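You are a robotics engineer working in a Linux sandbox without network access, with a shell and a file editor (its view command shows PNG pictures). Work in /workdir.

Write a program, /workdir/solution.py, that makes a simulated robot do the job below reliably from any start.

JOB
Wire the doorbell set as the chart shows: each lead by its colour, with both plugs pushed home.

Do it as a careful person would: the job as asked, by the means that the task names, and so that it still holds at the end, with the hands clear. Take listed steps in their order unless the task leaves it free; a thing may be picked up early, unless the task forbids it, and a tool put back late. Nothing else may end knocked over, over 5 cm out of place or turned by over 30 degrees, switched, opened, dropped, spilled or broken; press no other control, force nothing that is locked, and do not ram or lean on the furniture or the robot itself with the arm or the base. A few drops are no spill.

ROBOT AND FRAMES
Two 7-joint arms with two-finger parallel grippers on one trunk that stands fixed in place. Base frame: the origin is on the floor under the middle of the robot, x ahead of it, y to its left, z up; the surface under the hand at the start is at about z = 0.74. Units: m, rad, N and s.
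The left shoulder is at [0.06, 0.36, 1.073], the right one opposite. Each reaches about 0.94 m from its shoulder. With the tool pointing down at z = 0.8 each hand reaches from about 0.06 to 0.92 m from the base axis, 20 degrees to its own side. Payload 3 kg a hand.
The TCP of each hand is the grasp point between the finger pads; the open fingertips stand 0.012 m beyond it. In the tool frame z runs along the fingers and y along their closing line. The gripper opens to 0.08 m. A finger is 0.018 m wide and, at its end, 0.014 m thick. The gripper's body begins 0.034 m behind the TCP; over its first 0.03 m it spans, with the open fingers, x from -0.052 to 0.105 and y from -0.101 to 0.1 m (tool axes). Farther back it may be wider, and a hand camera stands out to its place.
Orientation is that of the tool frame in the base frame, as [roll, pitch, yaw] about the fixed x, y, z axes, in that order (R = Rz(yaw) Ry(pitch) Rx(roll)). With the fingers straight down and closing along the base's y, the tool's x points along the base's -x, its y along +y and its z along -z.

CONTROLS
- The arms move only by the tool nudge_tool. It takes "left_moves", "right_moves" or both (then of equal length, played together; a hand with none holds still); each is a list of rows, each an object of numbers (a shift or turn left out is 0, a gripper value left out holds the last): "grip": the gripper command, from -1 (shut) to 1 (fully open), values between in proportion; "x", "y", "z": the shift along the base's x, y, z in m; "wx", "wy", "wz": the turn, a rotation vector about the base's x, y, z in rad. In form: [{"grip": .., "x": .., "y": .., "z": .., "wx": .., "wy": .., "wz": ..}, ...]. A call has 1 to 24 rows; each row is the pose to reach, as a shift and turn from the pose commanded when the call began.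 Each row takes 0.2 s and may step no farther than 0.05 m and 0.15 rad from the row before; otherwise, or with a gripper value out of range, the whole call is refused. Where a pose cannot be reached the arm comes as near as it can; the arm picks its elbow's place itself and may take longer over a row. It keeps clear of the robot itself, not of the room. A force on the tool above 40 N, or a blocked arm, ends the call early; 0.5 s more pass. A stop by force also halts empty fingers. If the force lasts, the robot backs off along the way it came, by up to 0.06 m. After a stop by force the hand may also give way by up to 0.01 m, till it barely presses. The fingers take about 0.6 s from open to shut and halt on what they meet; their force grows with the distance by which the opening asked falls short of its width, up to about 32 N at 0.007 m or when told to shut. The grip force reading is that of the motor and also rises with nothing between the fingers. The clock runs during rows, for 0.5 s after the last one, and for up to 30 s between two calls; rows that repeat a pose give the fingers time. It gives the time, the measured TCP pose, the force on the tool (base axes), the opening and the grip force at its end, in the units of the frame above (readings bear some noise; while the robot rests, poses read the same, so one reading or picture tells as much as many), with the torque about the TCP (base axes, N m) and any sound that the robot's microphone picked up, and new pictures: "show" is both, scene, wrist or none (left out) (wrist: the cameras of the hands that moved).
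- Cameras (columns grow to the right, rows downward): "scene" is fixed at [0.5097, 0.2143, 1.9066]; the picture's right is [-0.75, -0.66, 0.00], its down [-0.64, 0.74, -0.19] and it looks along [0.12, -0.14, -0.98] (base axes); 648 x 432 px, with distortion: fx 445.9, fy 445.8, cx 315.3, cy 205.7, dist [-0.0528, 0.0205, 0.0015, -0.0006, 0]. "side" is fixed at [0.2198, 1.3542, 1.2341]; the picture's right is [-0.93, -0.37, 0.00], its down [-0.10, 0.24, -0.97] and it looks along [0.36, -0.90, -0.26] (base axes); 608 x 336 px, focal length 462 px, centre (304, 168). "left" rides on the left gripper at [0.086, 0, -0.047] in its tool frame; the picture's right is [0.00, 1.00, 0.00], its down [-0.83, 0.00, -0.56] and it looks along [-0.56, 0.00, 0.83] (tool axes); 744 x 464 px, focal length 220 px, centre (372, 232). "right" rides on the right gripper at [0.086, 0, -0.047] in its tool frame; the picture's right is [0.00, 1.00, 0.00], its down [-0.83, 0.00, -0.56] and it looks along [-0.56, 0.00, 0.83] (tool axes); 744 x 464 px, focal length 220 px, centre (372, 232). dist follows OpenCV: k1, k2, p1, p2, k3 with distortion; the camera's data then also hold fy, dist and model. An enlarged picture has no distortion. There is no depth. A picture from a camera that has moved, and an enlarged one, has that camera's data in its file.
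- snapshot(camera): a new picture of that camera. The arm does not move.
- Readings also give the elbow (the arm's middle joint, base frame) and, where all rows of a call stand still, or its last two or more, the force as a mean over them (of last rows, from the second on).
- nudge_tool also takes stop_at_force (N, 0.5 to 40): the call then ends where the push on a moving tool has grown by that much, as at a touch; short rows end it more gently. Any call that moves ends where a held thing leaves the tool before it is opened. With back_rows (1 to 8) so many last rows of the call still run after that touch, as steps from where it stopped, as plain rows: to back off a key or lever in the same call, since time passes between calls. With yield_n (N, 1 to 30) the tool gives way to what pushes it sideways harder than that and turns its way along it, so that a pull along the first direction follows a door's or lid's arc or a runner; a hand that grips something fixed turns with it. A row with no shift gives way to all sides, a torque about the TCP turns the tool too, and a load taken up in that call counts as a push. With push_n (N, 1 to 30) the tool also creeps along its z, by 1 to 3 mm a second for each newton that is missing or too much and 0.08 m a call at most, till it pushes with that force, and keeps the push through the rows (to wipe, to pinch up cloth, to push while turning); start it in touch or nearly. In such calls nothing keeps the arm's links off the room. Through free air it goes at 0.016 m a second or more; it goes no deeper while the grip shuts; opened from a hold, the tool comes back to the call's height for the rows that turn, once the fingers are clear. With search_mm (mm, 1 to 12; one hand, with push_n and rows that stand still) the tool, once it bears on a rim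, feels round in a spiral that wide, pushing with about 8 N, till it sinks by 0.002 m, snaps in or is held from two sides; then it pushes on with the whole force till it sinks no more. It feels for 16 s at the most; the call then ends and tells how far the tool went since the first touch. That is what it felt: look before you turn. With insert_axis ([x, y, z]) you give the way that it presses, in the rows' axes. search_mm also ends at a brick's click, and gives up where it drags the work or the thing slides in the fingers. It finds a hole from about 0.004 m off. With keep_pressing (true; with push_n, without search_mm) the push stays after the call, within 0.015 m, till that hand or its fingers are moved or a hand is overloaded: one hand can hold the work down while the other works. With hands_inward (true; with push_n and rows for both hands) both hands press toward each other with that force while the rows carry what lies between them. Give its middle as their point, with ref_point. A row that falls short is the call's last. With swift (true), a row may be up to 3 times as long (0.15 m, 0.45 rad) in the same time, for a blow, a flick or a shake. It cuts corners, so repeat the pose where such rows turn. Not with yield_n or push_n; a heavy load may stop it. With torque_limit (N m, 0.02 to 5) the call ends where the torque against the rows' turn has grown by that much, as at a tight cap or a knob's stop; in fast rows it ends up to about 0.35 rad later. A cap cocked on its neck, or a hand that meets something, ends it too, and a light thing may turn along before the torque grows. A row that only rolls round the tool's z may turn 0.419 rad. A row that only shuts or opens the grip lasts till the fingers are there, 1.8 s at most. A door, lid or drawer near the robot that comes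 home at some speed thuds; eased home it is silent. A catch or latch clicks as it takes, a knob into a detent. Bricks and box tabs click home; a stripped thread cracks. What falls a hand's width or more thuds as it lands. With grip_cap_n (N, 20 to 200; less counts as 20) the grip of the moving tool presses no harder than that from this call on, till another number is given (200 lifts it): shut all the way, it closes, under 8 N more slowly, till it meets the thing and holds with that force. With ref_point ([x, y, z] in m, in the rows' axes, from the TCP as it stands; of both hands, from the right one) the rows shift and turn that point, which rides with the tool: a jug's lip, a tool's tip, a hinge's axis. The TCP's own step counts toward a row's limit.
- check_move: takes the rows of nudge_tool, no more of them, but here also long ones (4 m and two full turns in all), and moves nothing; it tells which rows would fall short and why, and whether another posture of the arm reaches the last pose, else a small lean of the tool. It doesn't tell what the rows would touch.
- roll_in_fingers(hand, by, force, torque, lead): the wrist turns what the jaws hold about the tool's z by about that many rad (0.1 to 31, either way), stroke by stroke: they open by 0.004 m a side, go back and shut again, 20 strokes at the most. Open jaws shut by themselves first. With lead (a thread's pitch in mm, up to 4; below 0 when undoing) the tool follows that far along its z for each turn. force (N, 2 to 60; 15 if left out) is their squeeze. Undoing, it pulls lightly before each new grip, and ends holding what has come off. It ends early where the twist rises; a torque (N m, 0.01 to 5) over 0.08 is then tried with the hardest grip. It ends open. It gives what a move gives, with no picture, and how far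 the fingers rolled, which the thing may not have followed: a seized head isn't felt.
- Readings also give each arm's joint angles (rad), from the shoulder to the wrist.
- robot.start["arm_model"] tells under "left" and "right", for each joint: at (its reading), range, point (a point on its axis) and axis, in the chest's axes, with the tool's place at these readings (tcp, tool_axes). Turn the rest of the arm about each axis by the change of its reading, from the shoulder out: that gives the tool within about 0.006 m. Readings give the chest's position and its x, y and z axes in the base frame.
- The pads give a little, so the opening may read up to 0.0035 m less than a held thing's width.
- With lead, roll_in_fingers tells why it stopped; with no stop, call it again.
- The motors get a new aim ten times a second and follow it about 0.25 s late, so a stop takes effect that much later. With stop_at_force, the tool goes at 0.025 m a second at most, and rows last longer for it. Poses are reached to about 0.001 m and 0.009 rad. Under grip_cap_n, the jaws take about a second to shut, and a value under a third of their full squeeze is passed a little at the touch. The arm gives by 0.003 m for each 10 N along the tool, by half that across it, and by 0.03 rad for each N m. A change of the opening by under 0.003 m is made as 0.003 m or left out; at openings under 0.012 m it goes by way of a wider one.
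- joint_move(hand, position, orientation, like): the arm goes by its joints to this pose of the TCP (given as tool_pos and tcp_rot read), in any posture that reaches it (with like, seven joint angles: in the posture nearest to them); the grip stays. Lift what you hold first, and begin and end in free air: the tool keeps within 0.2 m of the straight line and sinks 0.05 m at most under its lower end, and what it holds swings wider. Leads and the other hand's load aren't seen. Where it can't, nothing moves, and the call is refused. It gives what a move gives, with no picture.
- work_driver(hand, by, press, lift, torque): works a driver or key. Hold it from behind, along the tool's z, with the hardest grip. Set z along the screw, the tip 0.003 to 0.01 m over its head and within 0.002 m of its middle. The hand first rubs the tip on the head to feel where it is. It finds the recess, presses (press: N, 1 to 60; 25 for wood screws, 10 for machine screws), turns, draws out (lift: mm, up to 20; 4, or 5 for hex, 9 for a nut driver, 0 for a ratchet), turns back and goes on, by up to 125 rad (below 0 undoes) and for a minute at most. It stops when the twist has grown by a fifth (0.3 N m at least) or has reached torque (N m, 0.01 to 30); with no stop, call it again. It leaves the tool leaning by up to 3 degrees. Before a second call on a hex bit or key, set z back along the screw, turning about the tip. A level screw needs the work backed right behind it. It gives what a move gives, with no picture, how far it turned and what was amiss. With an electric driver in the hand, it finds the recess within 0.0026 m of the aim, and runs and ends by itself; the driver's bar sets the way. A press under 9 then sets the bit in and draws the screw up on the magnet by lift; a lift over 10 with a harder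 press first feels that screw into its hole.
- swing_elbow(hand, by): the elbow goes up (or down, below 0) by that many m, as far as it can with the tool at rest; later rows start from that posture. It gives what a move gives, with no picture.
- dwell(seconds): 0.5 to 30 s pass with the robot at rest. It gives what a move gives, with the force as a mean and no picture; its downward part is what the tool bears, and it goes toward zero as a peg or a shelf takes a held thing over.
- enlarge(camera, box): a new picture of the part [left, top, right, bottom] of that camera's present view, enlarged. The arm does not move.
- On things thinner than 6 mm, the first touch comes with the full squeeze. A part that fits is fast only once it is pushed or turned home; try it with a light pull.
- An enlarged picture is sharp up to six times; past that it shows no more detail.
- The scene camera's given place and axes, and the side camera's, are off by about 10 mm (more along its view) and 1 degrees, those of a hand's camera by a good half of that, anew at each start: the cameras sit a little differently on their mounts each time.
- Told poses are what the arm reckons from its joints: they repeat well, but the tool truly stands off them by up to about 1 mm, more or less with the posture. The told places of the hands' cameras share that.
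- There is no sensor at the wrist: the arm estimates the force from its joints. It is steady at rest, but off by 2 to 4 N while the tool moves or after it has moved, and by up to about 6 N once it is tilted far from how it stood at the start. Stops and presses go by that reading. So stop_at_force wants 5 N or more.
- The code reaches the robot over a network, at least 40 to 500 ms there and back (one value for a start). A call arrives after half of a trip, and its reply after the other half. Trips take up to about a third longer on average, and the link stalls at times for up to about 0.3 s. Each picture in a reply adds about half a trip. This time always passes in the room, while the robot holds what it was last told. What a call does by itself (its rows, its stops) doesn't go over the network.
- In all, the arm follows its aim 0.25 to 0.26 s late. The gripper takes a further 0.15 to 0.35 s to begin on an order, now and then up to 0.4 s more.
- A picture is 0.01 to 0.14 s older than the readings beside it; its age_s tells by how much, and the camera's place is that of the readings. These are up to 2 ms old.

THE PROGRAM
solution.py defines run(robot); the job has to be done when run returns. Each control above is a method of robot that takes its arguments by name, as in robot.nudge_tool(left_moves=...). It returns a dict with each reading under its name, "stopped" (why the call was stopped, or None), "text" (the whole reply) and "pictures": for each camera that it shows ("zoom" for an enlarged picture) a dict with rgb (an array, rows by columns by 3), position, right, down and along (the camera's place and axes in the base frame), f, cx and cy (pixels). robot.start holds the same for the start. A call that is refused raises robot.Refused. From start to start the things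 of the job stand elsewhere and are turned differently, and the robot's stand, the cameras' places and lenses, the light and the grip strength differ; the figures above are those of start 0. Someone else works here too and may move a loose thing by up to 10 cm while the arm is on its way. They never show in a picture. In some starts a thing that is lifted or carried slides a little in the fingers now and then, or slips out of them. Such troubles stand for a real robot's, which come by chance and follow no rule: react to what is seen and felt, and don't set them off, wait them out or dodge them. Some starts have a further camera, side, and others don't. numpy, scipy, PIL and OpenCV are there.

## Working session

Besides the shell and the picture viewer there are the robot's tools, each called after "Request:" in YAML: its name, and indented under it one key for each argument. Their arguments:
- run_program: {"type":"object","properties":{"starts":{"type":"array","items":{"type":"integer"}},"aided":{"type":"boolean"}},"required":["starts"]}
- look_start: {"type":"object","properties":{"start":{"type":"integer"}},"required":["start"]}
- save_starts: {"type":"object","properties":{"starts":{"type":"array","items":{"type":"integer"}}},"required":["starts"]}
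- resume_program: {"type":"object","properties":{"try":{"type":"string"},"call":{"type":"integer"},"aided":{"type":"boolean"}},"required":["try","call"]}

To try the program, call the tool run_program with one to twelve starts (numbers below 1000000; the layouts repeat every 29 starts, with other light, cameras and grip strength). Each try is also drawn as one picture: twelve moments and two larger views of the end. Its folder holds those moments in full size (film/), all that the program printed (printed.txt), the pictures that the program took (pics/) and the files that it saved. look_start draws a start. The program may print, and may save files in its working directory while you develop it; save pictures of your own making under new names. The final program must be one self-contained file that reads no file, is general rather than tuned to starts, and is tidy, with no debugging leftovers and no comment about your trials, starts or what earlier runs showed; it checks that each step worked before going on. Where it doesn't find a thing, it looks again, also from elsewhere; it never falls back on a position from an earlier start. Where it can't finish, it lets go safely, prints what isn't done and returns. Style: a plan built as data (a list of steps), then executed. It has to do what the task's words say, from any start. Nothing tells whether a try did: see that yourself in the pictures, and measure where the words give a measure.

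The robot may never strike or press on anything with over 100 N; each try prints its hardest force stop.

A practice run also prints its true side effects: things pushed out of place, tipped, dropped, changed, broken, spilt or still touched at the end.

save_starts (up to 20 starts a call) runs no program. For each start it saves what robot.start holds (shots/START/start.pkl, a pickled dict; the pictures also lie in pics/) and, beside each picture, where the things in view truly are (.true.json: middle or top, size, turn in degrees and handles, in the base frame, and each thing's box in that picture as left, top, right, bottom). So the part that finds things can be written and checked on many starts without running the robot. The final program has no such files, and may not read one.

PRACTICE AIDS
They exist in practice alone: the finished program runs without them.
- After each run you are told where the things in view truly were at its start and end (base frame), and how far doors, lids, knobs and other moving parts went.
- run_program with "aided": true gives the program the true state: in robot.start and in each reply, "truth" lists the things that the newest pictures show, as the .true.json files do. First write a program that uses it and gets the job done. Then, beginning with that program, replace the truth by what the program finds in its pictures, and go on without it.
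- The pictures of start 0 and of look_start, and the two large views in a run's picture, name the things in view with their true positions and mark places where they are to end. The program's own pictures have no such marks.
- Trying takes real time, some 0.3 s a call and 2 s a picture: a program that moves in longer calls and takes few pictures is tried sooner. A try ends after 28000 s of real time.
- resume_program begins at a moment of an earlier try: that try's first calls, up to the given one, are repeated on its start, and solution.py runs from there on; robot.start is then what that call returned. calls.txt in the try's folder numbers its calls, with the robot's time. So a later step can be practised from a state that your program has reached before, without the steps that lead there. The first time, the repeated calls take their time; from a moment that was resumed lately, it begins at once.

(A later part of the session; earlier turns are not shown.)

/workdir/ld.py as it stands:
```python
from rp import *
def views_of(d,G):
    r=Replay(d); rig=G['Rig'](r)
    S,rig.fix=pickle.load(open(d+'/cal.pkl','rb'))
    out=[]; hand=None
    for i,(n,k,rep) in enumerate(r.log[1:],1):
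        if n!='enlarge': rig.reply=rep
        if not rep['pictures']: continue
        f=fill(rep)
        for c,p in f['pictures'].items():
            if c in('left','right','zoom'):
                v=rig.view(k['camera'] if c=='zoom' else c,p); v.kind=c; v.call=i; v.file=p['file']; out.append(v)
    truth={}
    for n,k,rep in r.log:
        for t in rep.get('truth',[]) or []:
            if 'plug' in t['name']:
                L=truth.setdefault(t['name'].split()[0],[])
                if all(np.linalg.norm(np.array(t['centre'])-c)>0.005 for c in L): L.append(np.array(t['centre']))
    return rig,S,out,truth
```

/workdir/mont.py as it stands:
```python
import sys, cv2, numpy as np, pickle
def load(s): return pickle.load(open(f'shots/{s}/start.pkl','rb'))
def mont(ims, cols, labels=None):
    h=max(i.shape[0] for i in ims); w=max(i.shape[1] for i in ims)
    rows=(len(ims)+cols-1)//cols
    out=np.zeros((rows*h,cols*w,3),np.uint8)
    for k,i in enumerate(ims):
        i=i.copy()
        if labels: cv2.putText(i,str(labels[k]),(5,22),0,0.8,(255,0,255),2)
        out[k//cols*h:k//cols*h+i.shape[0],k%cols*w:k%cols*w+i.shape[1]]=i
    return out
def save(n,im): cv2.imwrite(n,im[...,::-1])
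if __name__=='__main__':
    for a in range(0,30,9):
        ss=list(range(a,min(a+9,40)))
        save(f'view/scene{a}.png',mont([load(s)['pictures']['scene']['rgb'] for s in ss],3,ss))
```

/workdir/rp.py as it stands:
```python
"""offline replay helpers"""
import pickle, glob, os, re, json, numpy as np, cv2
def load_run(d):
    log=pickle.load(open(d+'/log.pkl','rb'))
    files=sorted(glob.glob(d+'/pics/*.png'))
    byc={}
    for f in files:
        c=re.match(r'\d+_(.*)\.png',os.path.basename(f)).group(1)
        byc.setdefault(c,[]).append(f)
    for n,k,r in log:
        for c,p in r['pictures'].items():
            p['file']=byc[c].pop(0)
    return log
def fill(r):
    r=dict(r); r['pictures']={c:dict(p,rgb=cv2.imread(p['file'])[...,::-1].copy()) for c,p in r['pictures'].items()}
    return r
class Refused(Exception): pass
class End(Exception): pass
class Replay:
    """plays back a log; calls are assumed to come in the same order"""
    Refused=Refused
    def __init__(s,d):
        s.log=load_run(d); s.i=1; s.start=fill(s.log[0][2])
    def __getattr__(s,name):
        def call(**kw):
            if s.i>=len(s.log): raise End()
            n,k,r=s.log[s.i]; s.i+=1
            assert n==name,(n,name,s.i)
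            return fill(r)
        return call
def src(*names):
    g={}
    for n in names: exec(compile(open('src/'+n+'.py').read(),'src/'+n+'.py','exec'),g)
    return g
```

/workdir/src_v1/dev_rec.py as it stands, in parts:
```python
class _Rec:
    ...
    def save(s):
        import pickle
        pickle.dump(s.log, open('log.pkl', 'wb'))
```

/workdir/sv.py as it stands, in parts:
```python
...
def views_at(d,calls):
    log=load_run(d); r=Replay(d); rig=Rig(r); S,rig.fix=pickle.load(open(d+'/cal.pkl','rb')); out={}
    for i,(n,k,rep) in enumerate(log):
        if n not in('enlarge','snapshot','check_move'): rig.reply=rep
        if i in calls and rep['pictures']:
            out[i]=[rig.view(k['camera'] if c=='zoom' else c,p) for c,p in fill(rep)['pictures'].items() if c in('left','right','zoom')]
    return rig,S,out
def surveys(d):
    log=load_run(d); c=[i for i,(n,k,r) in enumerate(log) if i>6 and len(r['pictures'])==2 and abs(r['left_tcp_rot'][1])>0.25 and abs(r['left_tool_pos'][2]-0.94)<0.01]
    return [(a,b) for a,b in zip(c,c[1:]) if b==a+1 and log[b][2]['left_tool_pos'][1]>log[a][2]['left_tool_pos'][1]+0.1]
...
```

View /workdir/view/a.png

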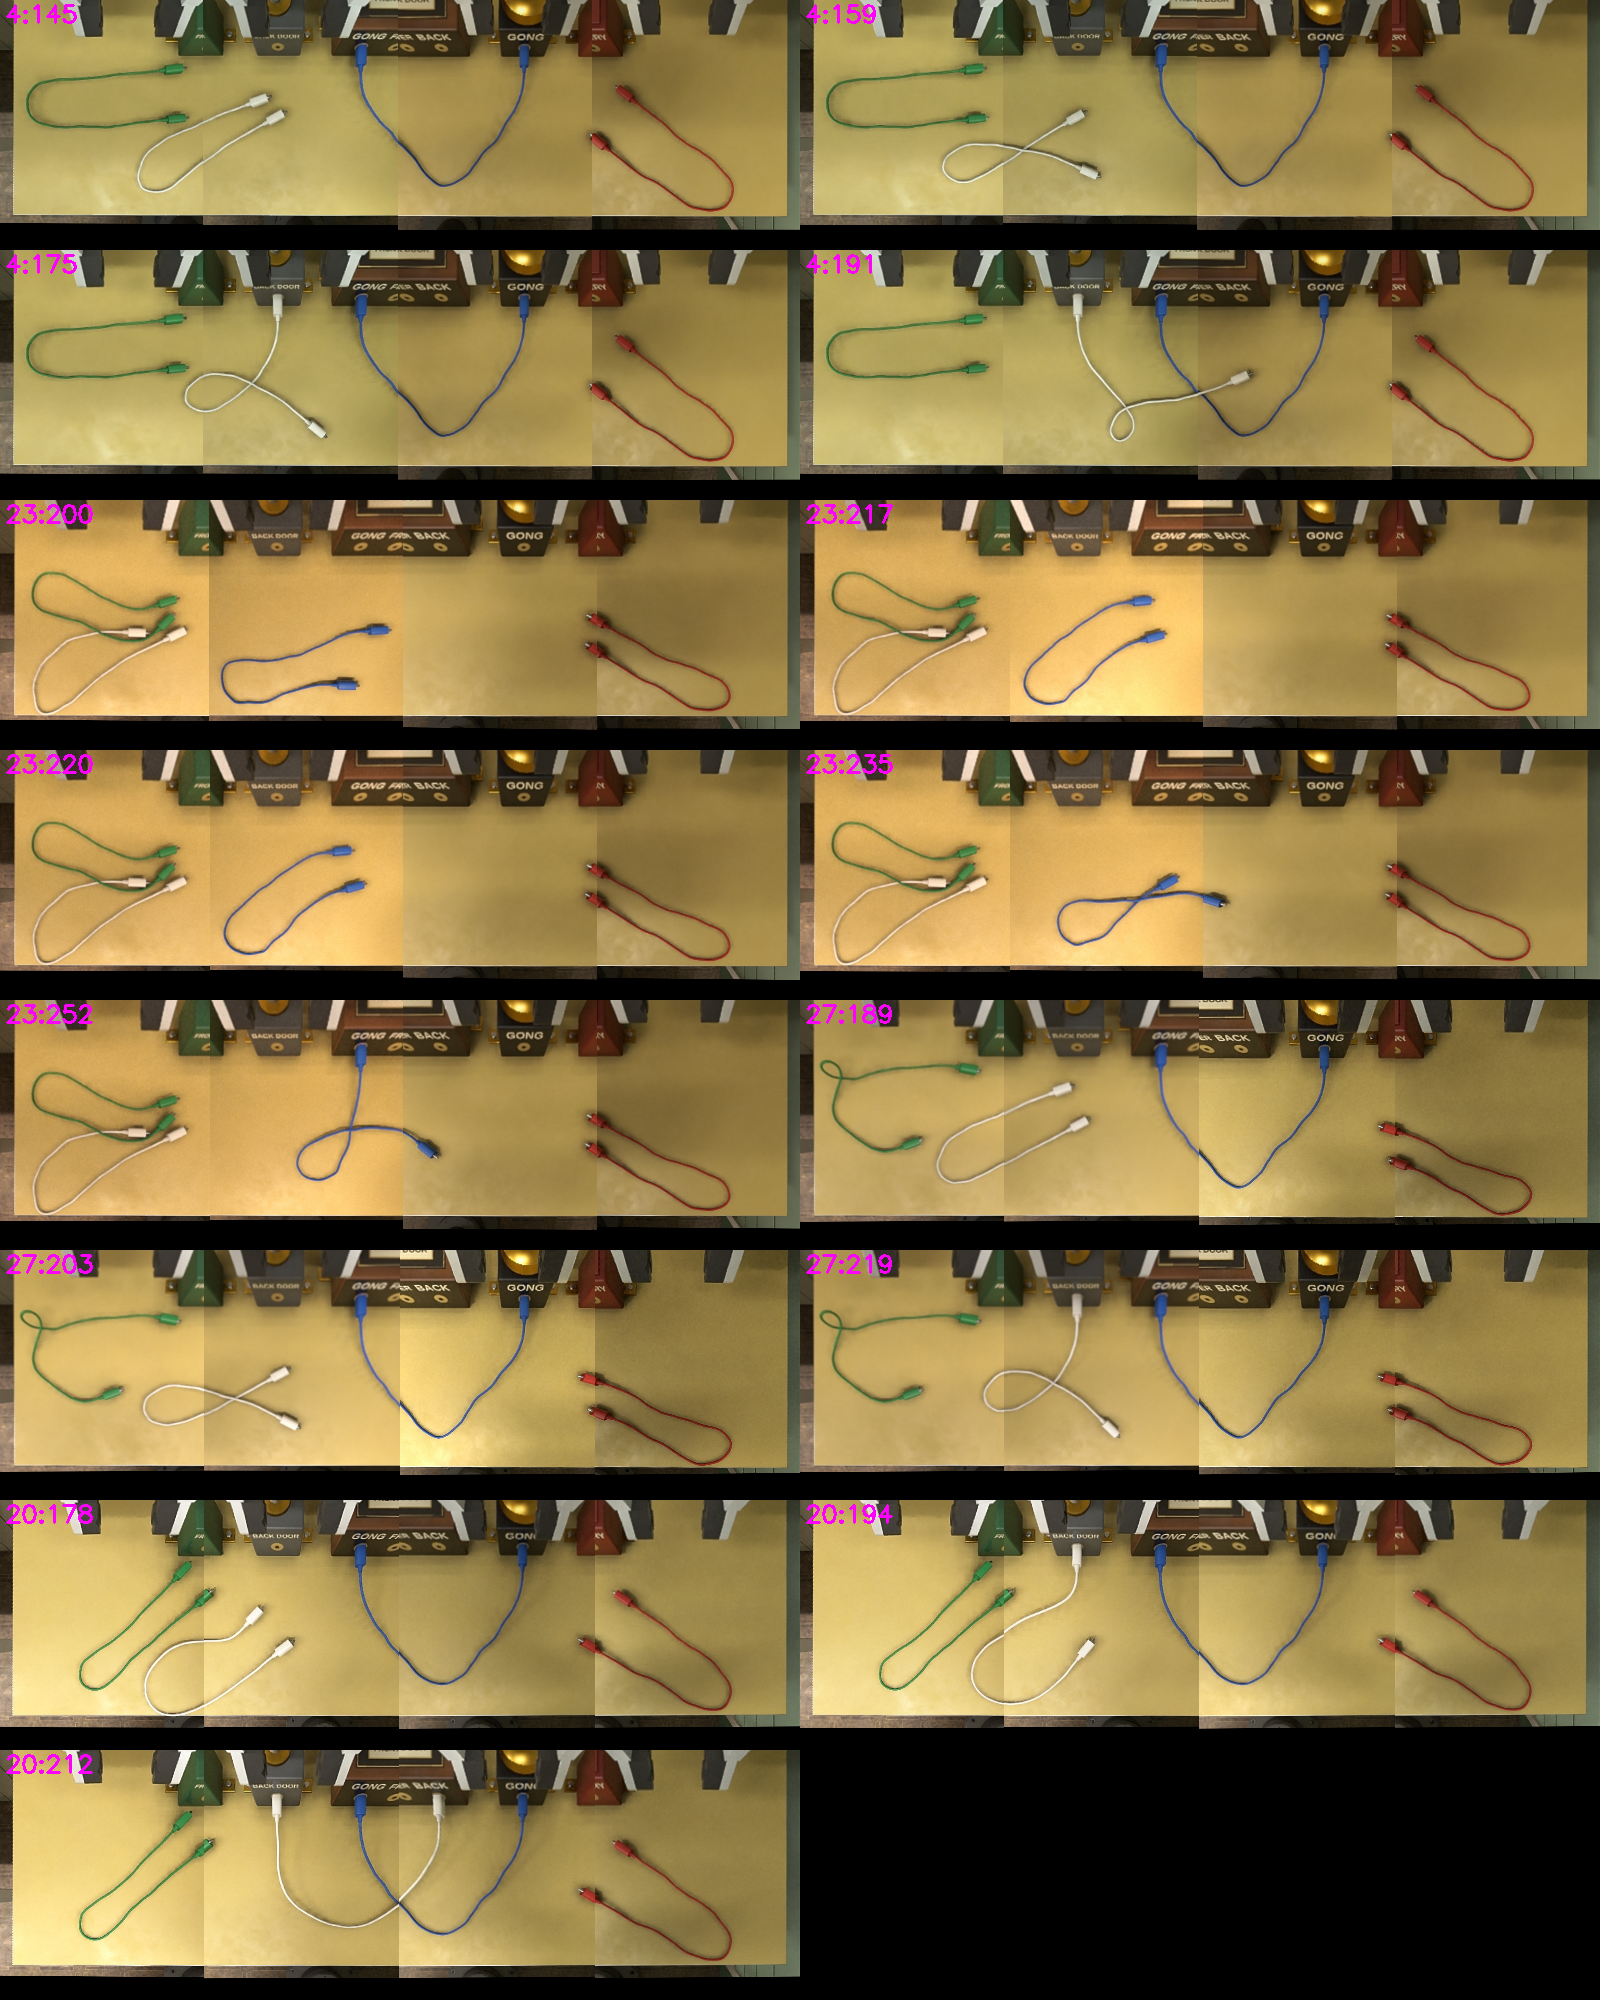

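```bash
cd /workdir && cat > t27.py <<'E'
import pickle,glob,sys,numpy as np
from scipy.spatial.transform import Rotation as R
rows=[]
for d in glob.glob(f'runs/{sys.argv[1]}_*'):
    log=pickle.load(open(d+'/log.pkl','rb'))
    for c,(n,k,r) in enumerate(log):
        for h in('left','right'):
            m=k.get(h+'_moves')
            if m and len(m)==1 and m[0].get('grip')==-1:
                p=log[c-1][2]; A=R.from_euler('xyz',p[h+'_tcp_rot']).as_matrix()
                g=p[h+'_finger_gap']
                low=min((p[h+'_tool_pos']+A@[x,y,0.012])[2] for x in(-.009,.009) for y in(-g/2-.014,g/2+.014))
                mid=(p[h+'_tool_pos']+A@[0,0,0.012])[2]
                if low<0.7435 and not 0.0125<r[h+'_finger_gap']<0.016: rows.append((round((low-.74)*1e3,1),round((mid-.74)*1e3,1),d[9:],c,h[0],bool(log[c-1][2]['stopped']),'STOP' if r['stopped'] else 'miss' if r[h+'_finger_gap']<0.001 else 'ok',r[h+'_finger_gap'],p[h+'_wrist_force'][2]))
rows.sort()
for r in rows:
    if r[6]!='ok': print(r)
print(np.histogram([r[0] for r in rows if r[6]=='ok'],np.arange(-1,3.6,0.25)))
print([(r[0],r[7]) for r in rows if r[6]=='ok' and r[0]>1.3])
E
python3 t27.py 011; python3 t27.py 010
```

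```text
(np.float64(-0.7), np.float64(-0.5), 'start3', 14, 'l', False, 'miss', 0.0, 0.8)
(np.float64(-0.0), np.float64(0.1), 'start8', 350, 'r', False, 'STOP', 0.0043, 2.5)
(np.float64(0.1), np.float64(0.2), 'start23', 45, 'l', False, 'STOP', 0.0027, 3.1)
(np.float64(0.2), np.float64(0.3), 'start1', 217, 'l', False, 'STOP', 0.0042, 0.8)
(np.float64(0.2), np.float64(0.3), 'start20', 77, 'l', False, 'STOP', 0.01, 3.9)
(np.float64(0.2), np.float64(0.3), 'start20', 253, 'l', False, 'STOP', 0.011, 3.0)
(np.float64(0.3), np.float64(0.3), 'start27', 246, 'l', False, 'STOP', 0.004, 3.4)
(np.float64(0.3), np.float64(0.3), 'start3', 418, 'r', False, 'STOP', 0.0027, 3.3)
(np.float64(0.3), np.float64(0.4), 'start1', 193, 'l', False, 'STOP', 0.0061, 2.2)
(np.float64(0.3), np.float64(0.4), 'start4', 14, 'l', False, 'STOP', 0.005, 3.1)
(np.float64(0.4), np.float64(0.4), 'start27', 261, 'l', True, 'miss', 0.0, 0.4)
(np.float64(0.4), np.float64(0.5), 'start27', 14, 'l', False, 'STOP', 0.0186, 2.9)
(np.float64(0.4), np.float64(0.6), 'start27', 301, 'l', False, 'miss', 0.0, 5.6)
(np.float64(0.4), np.float64(0.7), 'start17', 29, 'l', False, 'STOP', 0.0182, 4.6)
(np.float64(0.4), np.float64(2.1), 'start7', 387, 'l', False, 'miss', 0.0, 0.3)
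(np.float64(0.7), np.float64(0.8), 'start4', 214, 'l', False, 'STOP', 0.0042, 5.5)
(np.float64(1.4), np.float64(1.5), 'start11', 167, 'l', False, 'miss', 0.0, 0.9)
(np.float64(1.7), np.float64(1.7), 'start11', 178, 'l', False, 'miss', 0.0, 0.4)
(array([ 0,  0,  2,  6, 19, 28, 39, 11, 12,  4,  0,  1,  0,  1,  0,  0,  0,
        0]), array([-1.  , -0.75, -0.5 , -0.25,  0.  ,  0.25,  0.5 ,  0.75,  1.  ,
        1.25,  1.5 ,  1.75,  2.  ,  2.25,  2.5 ,  2.75,  3.  ,  3.25,
        3.5 ]))
[(np.float64(1.8), 0.002), (np.float64(2.4), 0.0033)]
(np.float64(1.0), np.float64(1.2), 'start8', 39, 'r', False, 'STOP', 0.0086, 4.6)
(np.float64(1.9), np.float64(2.0), 'start8', 114, 'l', False, 'miss', 0.0, 0.0)
(array([0, 0, 1, 0, 3, 5, 3, 5, 7, 4, 1, 2, 0, 0, 0, 1, 0, 2]), array([-1.  , -0.75, -0.5 , -0.25,  0.  ,  0.25,  0.5 ,  0.75,  1.  ,
        1.25,  1.5 ,  1.75,  2.  ,  2.25,  2.5 ,  2.75,  3.  ,  3.25,
        3.5 ]))
[(np.float64(1.4), 0.0027), (np.float64(1.4), 0.0029), (np.float64(1.4), 0.0023), (np.float64(1.6), 0.0028), (np.float64(1.9), 0.0027), (np.float64(1.9), 0.0031), (np.float64(2.9), 0.0026), (np.float64(3.3), 0.0027), (np.float64(3.4), 0.0031)]
```

```bash
cd /workdir && python3 - <<'E'
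import pickle,numpy as np
for s,col in ((20,'white'),(3,'blue'),(11,'white')):
    log=pickle.load(open(f'runs/011_start{s}/log.pkl','rb')); last={}
    S,_=pickle.load(open(f'runs/011_start{s}/cal.pkl','rb'))
    for c,(n,k,r) in enumerate(log):
        if not r['pictures']: continue
        for t in r.get('truth') or []:
            if t['name']==col+' plug' and abs(t['centre'][2]-0.77)<0.003 and t['centre'][0]>S[:,0].mean()-0.022:
                key=round(t['centre'][1],1); v=(tuple(t['centre']),t['tilt'])
                if last.get(key)!=v: print(s,c,v,t['yaw']); last[key]=v
E
sed -n '/# white/,/# haul green/p' runs/011_start20/dev.txt | grep "push\|# " | cut -c1-160;  sed -n '/# blue/,/GAVE/p' runs/011_start23/dev.txt | grep "FAIL\|# " | cut -c1-160; grep -h -B2 -A1 "search" runs/011_start{0,3,7,20}/dev.txt | cut -c1-130
```

```text
20 193 ((0.762, 0.24, 0.77), 91) 90.0
20 211 ((0.761, -0.064, 0.77), 91) 107.0
3 202 ((0.663, -0.35, 0.77), 90) -99.0
3 232 ((0.663, -0.046, 0.77), 90) 89.0
3 307 ((0.662, -0.046, 0.769), 92) 70.0
3 323 ((0.662, -0.047, 0.77), 89) 99.0
3 323 ((0.662, -0.349, 0.77), 89) -68.0
11 214 ((0.763, 0.09, 0.77), 90) -87.0
11 232 ((0.762, -0.214, 0.77), 90) 90.0
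11 277 ((0.762, -0.214, 0.77), 91) 90.0
[178] # white 6 t=465 [ 0.669  0.282 -0.76 ] 0.5 left sides [-0.005  0.   ] 0 0.33 None
[190] push True ['heard: snap'] [ 1.8 -0.8 -0.2 -5.7  0. ] [1.4, -1.7, -1.0]
[194] # white 2 t=496 [ 0.611  0.226 -0.707] 3.0 left sides [-0.005  0.   ] 0 0.25 None
[207] push True ['heard: snap'] [ 2.2 -0.8 -1.1  4.  -4. ] [1.1, -0.9, 1.2]
[212] # haul green t=534 [ 0.548  0.593 -2.525] 0.4 left 0.0 [ 0.648  0.381 -1.05 ]
[217] # blue 1 t=678 [ 0.581 -0.047 -1.336] 3.3 right sides [-0.005  0.   ] 0 0.33 None
[218] FAIL the right hand cannot reach there
[220] # blue 5 t=693 [ 0.645 -0.025 -1.48 ] 3.9 left ends [0 0] 1.6 0.0 [ 0.557 -0.155 -1.88 ]
[235] # blue 5 t=734 [ 0.589 -0.07  -1.063] 1.7 left sides [-0.005  0.   ] 0 0.25 None
[252] # blue 1 t=779 [ 0.558 -0.182 -2.244] 4.9 right sides [0 0] 3.1 0.2 [ 0.597 -0.405 -1.444]
[267] # blue 1 t=820 [ 0.605 -0.372 -1.988] 3.6 right sides [0 0] 3.1 0.2 [ 0.597 -0.405 -1.188]
[281] # blue 1 t=859 [ 0.597 -0.39  -1.92 ] 0.4 right sides [-0.005  0.   ] 0 0.33 None
[282] FAIL the right hand cannot reach there
[284] # blue 1 t=873 [ 0.597 -0.39  -1.918] 3.4 right sides [-0.005  0.   ] 0 0.33 None
[285] FAIL the right hand cannot reach there
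[287] # blue 1 t=888 [ 0.597 -0.39  -1.912] 5.0 right ends [0 0] 1.6 0.0 [ 0.557 -0.38  -1.112]
[301] # blue 1 t=925 [ 0.557 -0.369 -2.05 ] 3.3 right sides [0 0] 3.1 0.2 [ 0.597 -0.405 -1.25 ]
[315] # blue 1 t=964 [ 0.599 -0.388 -1.887] 5.0 right ends [0 0] 1.6 0.0 [ 0.557 -0.38  -1.087]
[329] # blue 1 t=1000 [ 0.552 -0.375 -2.011] 3.3 right sides [0 0] 3.1 0.2 [ 0.597 -0.405 -1.211]
[343] # blue 1 t=1038 [ 0.598 -0.392 -1.887] 5.0 right ends [0 0] 1.6 0.0 [ 0.557 -0.38  -1.087]
[162] carried None 0.0137 [0.9, 1.3, -0.8] []
[165] push True [] [-5.8 -1.7 -2.3 -4.  -5. ] [-4.1, 0.1, -0.8]
[166] search [] [-5.677 -4.028  1.425 37.595 -6.976] [-1.2, 0.6, -2.4] stopped in row 10 (right hand): it sank and bears again, or
[166] FAIL the plug did not snap in
--
[162] carried None 0.014 [-0.4, 1.3, 0.5] []
[165] push True [] [-7.1 -0.5 -1.   1.  -6. ] [-1.8, -0.7, 0.6]
[166] search [] [-4.009 -1.815 -9.097 19.497 -8.998] [-3.2, 0.1, 0.9] stopped in row 10 (right hand): it sank and bears again, or 
[166] FAIL the plug did not snap in
--
[371] carried None 0.0139 [0.3, -0.5, -1.9] []
[374] push True [] [-1.4 -0.7 -1.3 -3.7  1. ] [-2.5, -0.4, 0.0]
[375] search [] [-1.162 -2.307  4.488 18.193  3.004] [-8.7, 11.2, 1.0] None
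[375] FAIL the plug did not snap in
--
[107] carried None 0.014 [0.1, 0.7, 1.2] []
[110] push True [] [-2.4 -0.3 -2.4  1.7 -9. ] [-1.6, 1.2, -1.0]
[111] search [] [ -1.71    0.921   1.396 -16.088 -14.   ] [-2.1, 0.2, -0.1] stopped in row 10 (right hand): it sank and bears agai
[111] FAIL the plug did not snap in
```

```bash
cd /workdir && python3 - <<'E'
from sv import *
ims=[];l=[]
for s,c in ((23,371),(11,151),(11,152),(7,8)):
    rig,S,out=views_at(f'runs/011_start{s}',[c]); ims.append(out[c][0].rgb.astype('u1')[::-1,::-1]); l.append(f'{s}:{c}')
save('view/b.png',mont(ims,2,l))
E
cat jl.py t18.py | head -30; for a in "0 239 242" "1 67 70" "5 102 105" "11 154 157"; do set -- $a; python3 jl.py runs/011_start$1 $2 $3 | cut -c1-230; done
```

```text
"""jl.py run from to : calls with poses"""
from rp import *
import sys
np.set_printoptions(precision=2, suppress=True, linewidth=200)
log=pickle.load(open(sys.argv[1]+'/log.pkl','rb'))
for i in range(int(sys.argv[2]),int(sys.argv[3])+1):
    n,k,r=log[i]
    if n=='enlarge': continue
    for h in('left','right'):
        if h+'_moves' in k or k.get('hand')==h:
            print(i,h[0],len(k.get(h+'_moves',[])),np.round(r[h+'_tool_pos'],3).tolist(),np.array(r[h+'_tcp_rot']),'j',np.array(r[h+'_joint angles']),'F',r[h+'_wrist_force'],r[h+'_finger_gap'],(r['stopped'] or '')[:90])
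from rp import *
import sys
for d in sorted(glob.glob(f'runs/{sys.argv[1]}_*'),key=lambda s:int(s.split('start')[1])):
    log=pickle.load(open(d+'/log.pkl','rb')); S,_=pickle.load(open(d+'/cal.pkl','rb'))
    for i,(n,k,r) in enumerate(log):
        s=r.get('stopped') or ''
        if s and 'changed by as much' not in s and 'sank' not in s and n!='enlarge':
            h='left' if '(left' in s else 'right'
            print(d[-7:],i,{a:b for a,b in k.items() if 'moves' not in a and a!='show'},s[:75],(np.array(r[h+'_tool_pos'])-[S[:,0].mean(),S[:,1].mean(),0.74]).round(3),np.round(r[h+'_tcp_rot'][1:],2))
        elif n!='enlarge' and 'out of reach' in r['text']: 
            print(d[-7:],i,'reach',[l for l in r['text'].splitlines() if 'out of reach' in l][0][:4],[l for l in r['text'].splitlines() if 'out of reach' in l][0][-90:]) if len(sys.argv)>2 else 0
239 l 22 [0.71, 0.608, 0.887] [-3.14 -0.06  0.81] j [-2.76 -0.92  2.2   1.61  0.82  0.99 -3.13] F [0.5, -0.6, 0.9] 0.029 
240 l 7 [0.714, 0.636, 0.876] [-3.14 -0.01  0.33] j [-2.86 -0.98  2.21  1.49  0.85  1.09 -3.64] F [-0.1, -1.5, -0.4] 0.029 
241 l 4 [0.714, 0.635, 0.87] [-3.13 -0.01  0.32] j [-2.86 -0.99  2.22  1.49  0.85  1.08 -3.65] F [0.5, -1.2, 1.2] 0.029 
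242 l 4 [0.714, 0.634, 0.866] [-3.13 -0.01  0.32] j [-2.86 -1.    2.22  1.49  0.85  1.07 -3.65] F [-0.4, 0.1, 1.2] 0.029 
67 r 22 [0.559, -0.557, 0.886] [ 3.14 -0.07 -0.78] j [-2.48 -0.45  2.14  2.28  0.61  0.63 -3.15] F [-0.8, 0.2, 0.2] 0.0271 
68 r 7 [0.523, -0.576, 0.873] [ 3.13 -0.   -0.16] j [-2.86 -0.29  2.45  2.35  0.33  0.58 -3.65] F [0.8, -0.1, 0.4] 0.0271 
69 r 4 [0.523, -0.575, 0.869] [ 3.13  0.   -0.16] j [-2.85 -0.31  2.45  2.36  0.34  0.57 -3.64] F [1.2, 0.7, 0.6] 0.0271 
70 r 4 [0.523, -0.574, 0.864] [ 3.13  0.   -0.17] j [-2.86 -0.32  2.46  2.36  0.35  0.56 -3.65] F [0.9, 0.6, 0.1] 0.0271 
102 l 8 [0.477, 0.47, 1.05] [-3.14 -0.01  3.14] j [-1.66 -1.04  1.16  2.39  0.92  1.44 -0.98] F [-1.1, -1.1, -1.8] 0.0297 
103 r 9 [0.837, -0.654, 0.875] [3.14 0.35 2.62] j [-2.85 -1.54  1.7   1.07  1.59  1.14 -0.28] F [-0.3, 0.0, -0.1] 0.0274 
104 r 4 [0.835, -0.653, 0.832] [-3.14  0.35  2.62] j [-2.86 -1.72  1.54  1.04  1.81  1.19 -0.27] F [0.4, -0.3, 2.0] 0.0274 
105 r 3 [0.834, -0.652, 0.815] [-3.14  0.35  2.62] j [-2.86 -1.74  1.55  1.04  1.81  1.16 -0.27] F [-0.1, -0.3, 1.8] 0.0274 
154 l 22 [0.591, 0.39, 0.893] [-3.13 -0.09  0.77] j [-2.13 -0.42  2.12  2.31  0.52  0.61 -2.77] F [1.6, 0.8, -0.3] 0.0269 
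155 l 10 [0.548, 0.398, 0.874] [-3.14  0.   -0.2 ] j [-2.42 -0.25  2.37  2.43  0.32  0.56 -3.64] F [1.1, -0.8, -0.9] 0.0269 
156 l 4 [0.547, 0.397, 0.788] [-3.13  0.   -0.19] j [-2.86 -0.42  2.83  2.4   0.33  0.35 -3.65] F [0.3, -0.9, -0.3] 0.0269 
157 l 2 [0.547, 0.396, 0.784] [-3.12  0.01 -0.2 ] j [-2.85 -0.44  2.83  2.4   0.33  0.34 -3.64] F [0.5, 1.1, 0.3] 0.0269 
```

View /workdir/view/b.png

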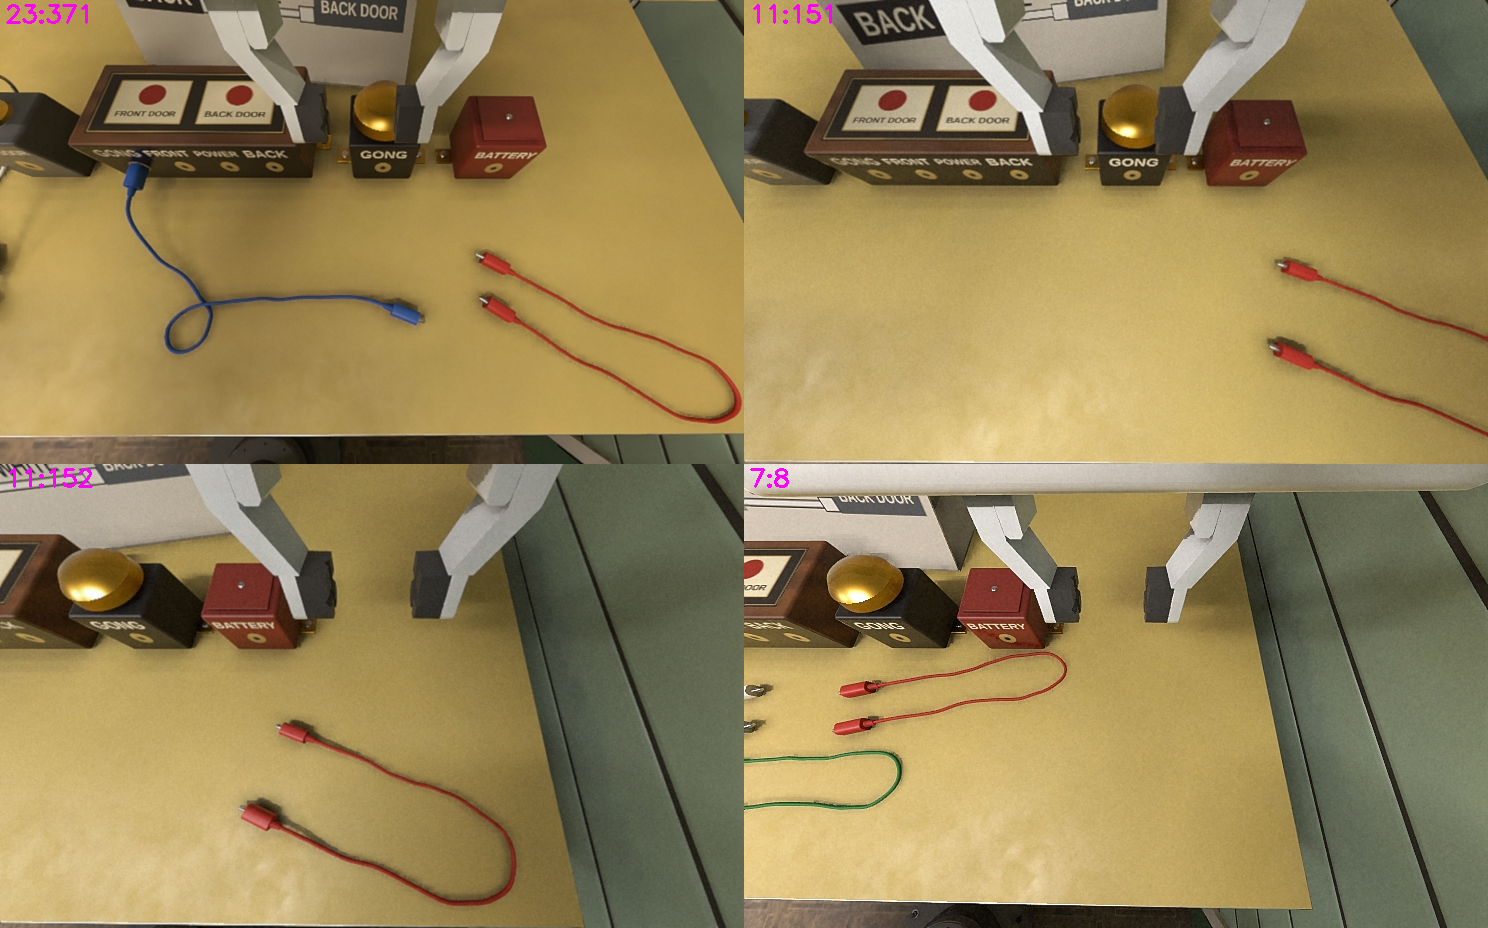

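```bash
cd /workdir && python3 - <<'E'
from sv import *
for s in (0,11,5,17):
    d=f'runs/011_start{s}'; log=load_run(d); sv=surveys(d)
    for h in('left','right'):
        print(s,h[0],' '.join('%.1f/%.1f'%tuple(log[b][2][h+'_joint angles'][:2]) for a,b in sv[:16]))
print(log[0][2]['arm_model']['left']['range'])
ims=[];l=[]
for s,c in ((23,371),(11,151),(11,152),(7,7)):
    rig,S,out=views_at(f'runs/011_start{s}',[c]); ims.append([v for v in out[c] if v.hand=='left'][0].rgb.astype('u1')[::-1,::-1]); l.append(f'{s}:{c}')
save('view/b.png',mont(ims,2,l))
E
python3 jl.py runs/011_start0 7 24 | grep " l " | cut -c1-130
```

```text
0 l -0.9/0.9 -0.9/1.0 -0.9/1.0 -0.9/0.9 -0.9/0.9 -0.8/0.8 -0.9/1.0 -0.9/1.0 -0.9/1.0 -0.9/1.0 -0.9/0.9 -0.8/0.9 -0.8/0.8 -0.8/0.8 -2.6/-0.9 -2.5/-1.1
0 r -0.9/0.9 -0.8/0.9 -2.7/-0.9 -2.6/-1.1 -2.6/-1.2 -2.6/-1.1 -2.6/-1.1 -2.6/-1.1 -2.6/-1.2 -2.6/-1.2 -2.6/-1.1 -2.6/-1.1 -2.6/-1.2 -2.6/-1.2 -2.6/-1.1 -2.6/-1.1
11 l -0.7/0.8 -0.7/0.9 -0.7/0.8 -0.7/0.8 -2.4/-0.9 -2.4/-0.9 -2.4/-0.9 -2.4/-0.9 -2.4/-0.9 -2.4/-0.9 -2.4/-0.9 -2.4/-0.9 -2.4/-0.9 -2.4/-0.9 -2.4/-0.9 -2.4/-0.9
11 r -0.9/1.0 -0.9/0.9 -0.8/0.9 -0.8/0.9 -0.8/0.9 -0.8/0.9 -0.8/0.9 -0.8/0.9 -0.8/0.9 -0.8/0.9 -0.8/0.9 -0.8/0.9 -0.8/0.9 -0.8/0.9 -0.8/0.9 -0.8/0.9
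5 l -0.7/0.8 -0.7/0.8 -2.4/-0.8 -2.3/-1.0 -2.3/-1.0 -2.3/-1.1 -2.3/-1.1 -2.3/-1.2 -2.3/-1.2 -2.4/-0.9 -2.4/-1.0 -2.3/-1.0 -2.3/-1.1 -2.3/-1.0 -2.3/-1.1 -2.3/-1.1
5 r -0.9/1.0 -0.9/0.9 -2.9/-1.2 -2.8/-1.2 -2.9/-1.2 -2.9/-1.2 -2.9/-1.1 -2.8/-1.3 -2.9/-1.1 -2.9/-1.2 -2.9/-1.2 -2.8/-1.2 -2.8/-1.2 -2.8/-1.3 -2.9/-1.2 -2.8/-1.2
17 l -0.9/0.9 -0.9/1.0 -0.9/1.0 -1.0/1.0 -1.0/1.0 -0.9/0.9 -0.9/0.9 -0.9/0.9 -0.9/0.9 -0.9/0.9 -0.9/0.9 -0.8/0.8 -0.8/0.8 -0.8/0.8 -0.8/0.8 -0.7/0.8
17 r -0.9/0.9 -0.8/0.8 -2.6/-0.9 -2.6/-0.9 -2.6/-1.0 -2.5/-1.1 -2.5/-1.1 -2.5/-1.1 -2.5/-1.2 -2.5/-1.2 -2.5/-1.1 -2.5/-1.1 -2.5/-1.2 -2.5/-1.2 -2.5/-1.3 -2.5/-1.3
[[-2.86234, 2.86234], [-1.72788, 1.72788], [-2.86234, 2.86234], [0.10472, 3.03687], [-2.86234, 2.86234], [-0.57596, 3.12414], [-3.64774, 2.07694]]
7 l 9 [0.696, 0.169, 0.941] [-3.14 -0.3   3.14] j [-0.41  0.95  1.02  1.36 -0.63  1.5   0.62] F [1.1, -1.2, 0.8] 0.0298 
8 l 9 [0.696, 0.47, 0.939] [ 3.14 -0.3   3.14] j [-0.86  0.89  1.    1.45 -0.7   1.52  0.22] F [2.0, -2.1, 0.1] 0.0298 
10 l 7 [0.666, 0.254, 0.872] [-3.14 -0.    2.97] j [-0.78  0.84  1.06  1.91 -0.91  0.98  0.55] F [0.2, -1.7, 0.7] 0.0268 
11 l 4 [0.666, 0.253, 0.776] [3.14 0.   2.97] j [-0.66  0.99  0.9   1.86 -1.05  0.85  0.62] F [1.1, 0.2, 0.8] 0.0268 
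12 l 5 [0.667, 0.254, 0.757] [-3.14 -0.    2.97] j [-0.64  1.02  0.87  1.84 -1.06  0.84  0.62] F [0.5, -0.9, 1.4] 0.0268 
13 l 5 [0.666, 0.254, 0.753] [-3.14 -0.    2.97] j [-0.64  1.03  0.86  1.84 -1.07  0.83  0.62] F [0.7, -0.3, 0.4] 0.0268 
14 l 1 [0.666, 0.253, 0.753] [-3.14  0.01  2.97] j [-0.64  1.02  0.86  1.84 -1.07  0.82  0.63] F [0.1, -0.6, 0.3] 0.0024 
15 l 22 [0.616, 0.104, 1.117] [3.14 0.01 3.  ] j [-0.72  0.58  1.43  1.71 -0.59  1.38  0.67] F [1.1, -1.1, -0.1] 0.0024 
16 l 12 [0.568, 0.37, 1.117] [-3.14 -0.   -3.13] j [-1.66  0.68  1.91  2.08 -0.65  1.38  0.48] F [0.7, -0.7, 0.3] 0.0024 
17 l 22 [0.568, 0.584, 0.818] [3.14 0.   3.14] j [-1.5   0.93  1.11  2.1  -1.14  0.91  0.29] F [1.4, -1.6, 0.1] 0.0024 
18 l 5 [0.568, 0.635, 0.767] [3.14 0.   3.14] j [-1.47  1.03  0.99  1.99 -1.2   0.88  0.22] F [0.7, -0.9, 0.5] 0.0024 
19 l 4 [0.568, 0.634, 0.755] [ 3.14 -0.    3.14] j [-1.45  1.04  0.96  1.98 -1.22  0.86  0.22] F [0.5, -0.4, 0.5] 0.0024 
20 l 1 [0.568, 0.635, 0.755] [-3.14  0.01  3.14] j [-1.46  1.05  0.96  1.98 -1.22  0.86  0.22] F [0.4, -0.6, 0.3] 0.0244 
21 l 8 [0.568, 0.634, 0.881] [3.14 0.   3.14] j [-1.61  0.87  1.22  2.05 -1.01  1.01  0.13] F [0.1, -0.5, -0.2] 0.0244 
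22 l 14 [0.696, 0.171, 0.94] [-3.14 -0.3  -3.14] j [-0.45  1.02  1.12  1.36 -0.73  1.55  0.67] F [0.3, -0.8, 0.3] 0.0304 
23 l 9 [0.697, 0.47, 0.94] [-3.13 -0.3   3.13] j [-0.91  0.97  1.12  1.44 -0.8   1.57  0.26] F [0.8, -2.7, 0.7] 0.0304 
```

View /workdir/view/b.png

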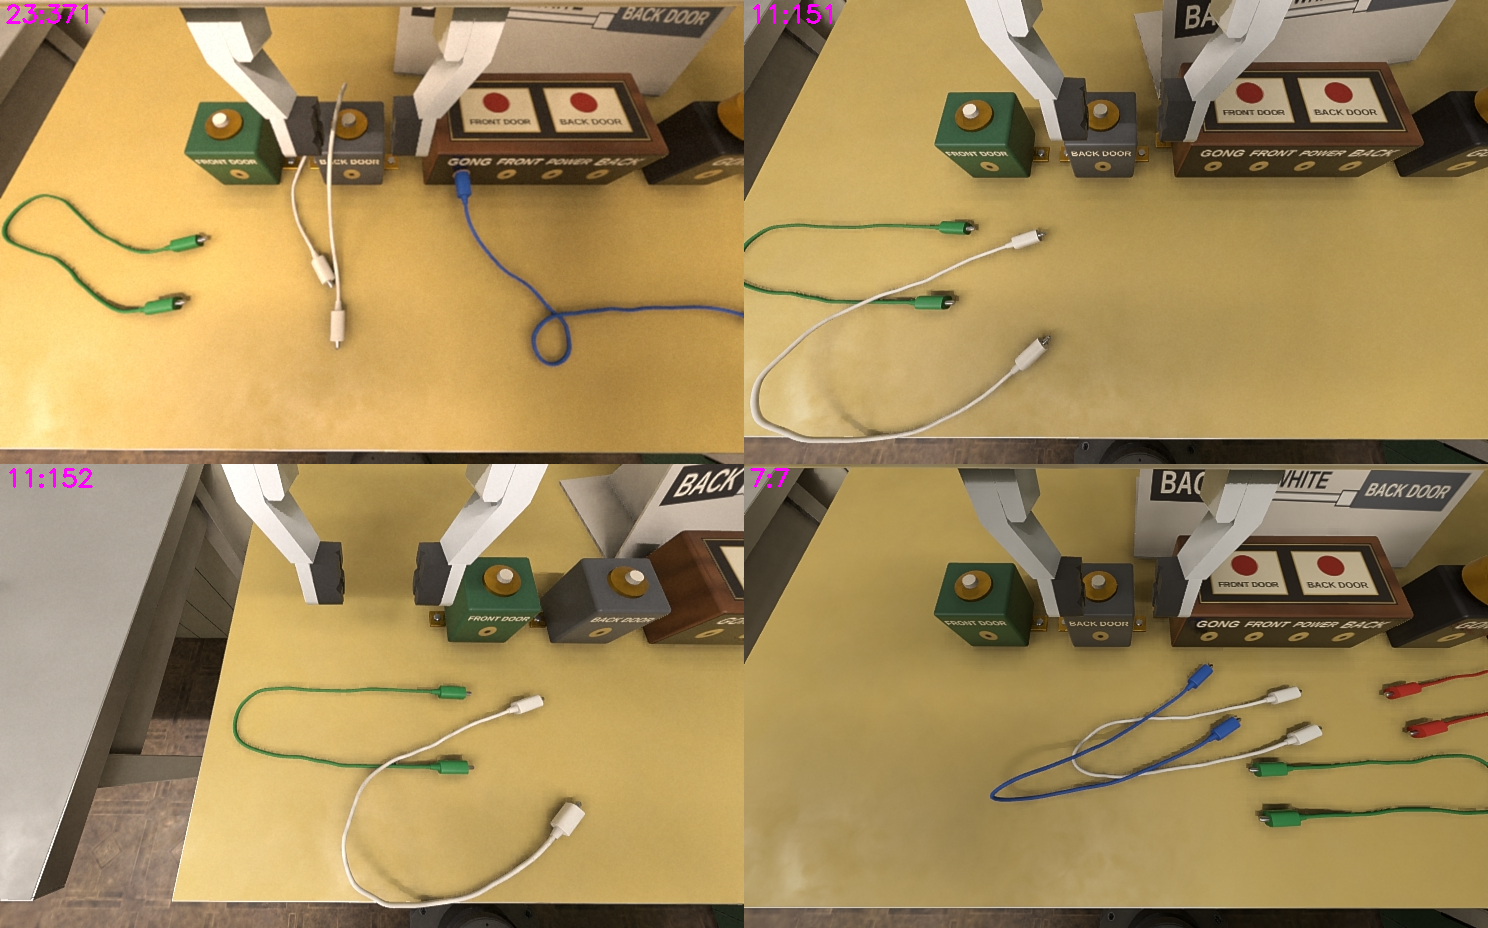

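```bash
cd /workdir && python3 - <<'E'
import pickle,glob,numpy as np
np.set_printoptions(precision=2, suppress=True, linewidth=200)
for d in sorted(glob.glob('runs/011_*'))[:8]:
    log=pickle.load(open(d+'/log.pkl','rb'))
    for h in('left','right'):
        R=[(i,r) for i,(n,k,r) in enumerate(log) if n!='enlarge']
        for (i,a),(j,b) in zip(R,R[1:]):
            if a[h+'_joint angles'][1]>0>b[h+'_joint angles'][1] and i>6:
                f=lambda r:(np.array(r[h+'_tool_pos']),round(r[h+'_tcp_rot'][2],1),np.array(r[h+'_joint angles'][:3]),np.array(r[h+'_elbow']))
                print(d[9:],h[0],j,*f(a),'->',*f(b)); break
E
```

```text
start0 l 220 [0.7  0.47 0.94] -3.1 [-0.8   0.82  0.89] [0.29 0.51 1.25] -> [0.48 0.55 1.05] -3.1 [-1.45 -0.43  0.96] [0.12 0.26 1.38]
start0 r 37 [ 0.48 -0.55  1.05] 3.1 [-2.44  0.49  2.1 ] [ 0.02 -0.49  1.37] -> [ 0.7  -0.23  0.94] -3.1 [-2.38 -0.79  2.35] [ 0.29 -0.22  1.25]
start1 l 15 [0.54 0.36 0.75] -1.6 [-0.31  0.52  0.24] [0.28 0.41 1.31] -> [0.57 0.29 1.12] -2.0 [-0.26 -0.14  0.38] [0.1  0.34 1.4 ]
start1 r 32 [ 0.7  -0.48  0.94] -3.1 [-0.81  0.83  0.89] [ 0.29 -0.51  1.25] -> [ 0.48 -0.55  1.05] 3.1 [-1.48 -0.44  0.99] [ 0.12 -0.26  1.38]
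start11 l 59 [0.7  0.37 0.94] -3.1 [-0.69  0.8   0.91] [0.3  0.48 1.26] -> [0.48 0.47 1.05] 3.1 [-1.25 -0.55  0.93] [0.08 0.22 1.37]
start11 r 42 [ 0.7  -0.63  0.94] -3.1 [-0.77  0.87  0.63] [ 0.3  -0.52  1.23] -> [ 0.48 -0.55  1.05] 3.1 [-1.24 -0.35  0.78] [ 0.1  -0.29  1.39]
start17 l 250 [0.7  0.52 0.94] -3.1 [-0.63  0.72  0.55] [0.3  0.48 1.26] -> [0.48 0.55 1.05] 3.1 [-1.01 -0.29  0.56] [0.09 0.32 1.4 ]
start17 r 24 [ 0.7  -0.48  0.94] 3.1 [-0.81  0.82  0.88] [ 0.29 -0.51  1.25] -> [ 0.48 -0.55  1.05] -3.1 [-1.46 -0.43  0.97] [ 0.12 -0.26  1.38]
start20 l 16 [0.68 0.12 1.12] -2.4 [-0.36  0.41  0.94] [0.24 0.36 1.34] -> [0.57 0.42 1.12] -3.1 [-0.8  -0.31  0.63] [0.07 0.3  1.39]
start20 r 24 [ 0.7  -0.48  0.94] -3.1 [-0.8   0.81  0.87] [ 0.29 -0.51  1.25] -> [ 0.48 -0.55  1.05] -3.1 [-1.45 -0.43  0.96] [ 0.12 -0.26  1.38]
start23 l 218 [0.64 0.37 0.94] -3.1 [-0.47  0.48  0.52] [0.26 0.42 1.32] -> [0.43 0.47 1.05] 3.1 [-0.66 -0.52  0.35] [0.01 0.28 1.39]
start23 r 37 [ 0.43 -0.55  1.05] 3.1 [-2.55  0.7   2.17] [-0.04 -0.51  1.35] -> [ 0.64 -0.33  0.94] 3.1 [-2.3  -0.65  2.2 ] [ 0.26 -0.23  1.3 ]
start27 l 220 [0.7  0.47 0.94] -3.1 [-0.77  0.81  0.85] [0.29 0.5  1.25] -> [0.48 0.55 1.05] 3.1 [-1.41 -0.41  0.93] [0.11 0.27 1.38]
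start27 r 31 [ 0.48 -0.55  1.05] 3.1 [-2.41  0.52  2.07] [ 0.02 -0.5   1.37] -> [ 0.7  -0.23  0.94] -3.1 [-2.36 -0.8   2.31] [ 0.29 -0.22  1.25]
start3 l 187 [0.6  0.37 0.94] 3.1 [-0.96  0.52  1.03] [0.23 0.48 1.33] -> [0.38 0.47 1.05] 3.1 [-1.03 -0.81  0.65] [0.01 0.18 1.34]
start3 r 34 [ 0.6  -0.63  0.94] -3.1 [-1.16  0.64  0.88] [ 0.21 -0.55  1.3 ] -> [ 0.38 -0.55  1.05] 3.1 [-1.32 -0.7   0.73] [ 0.07 -0.19  1.35]
```

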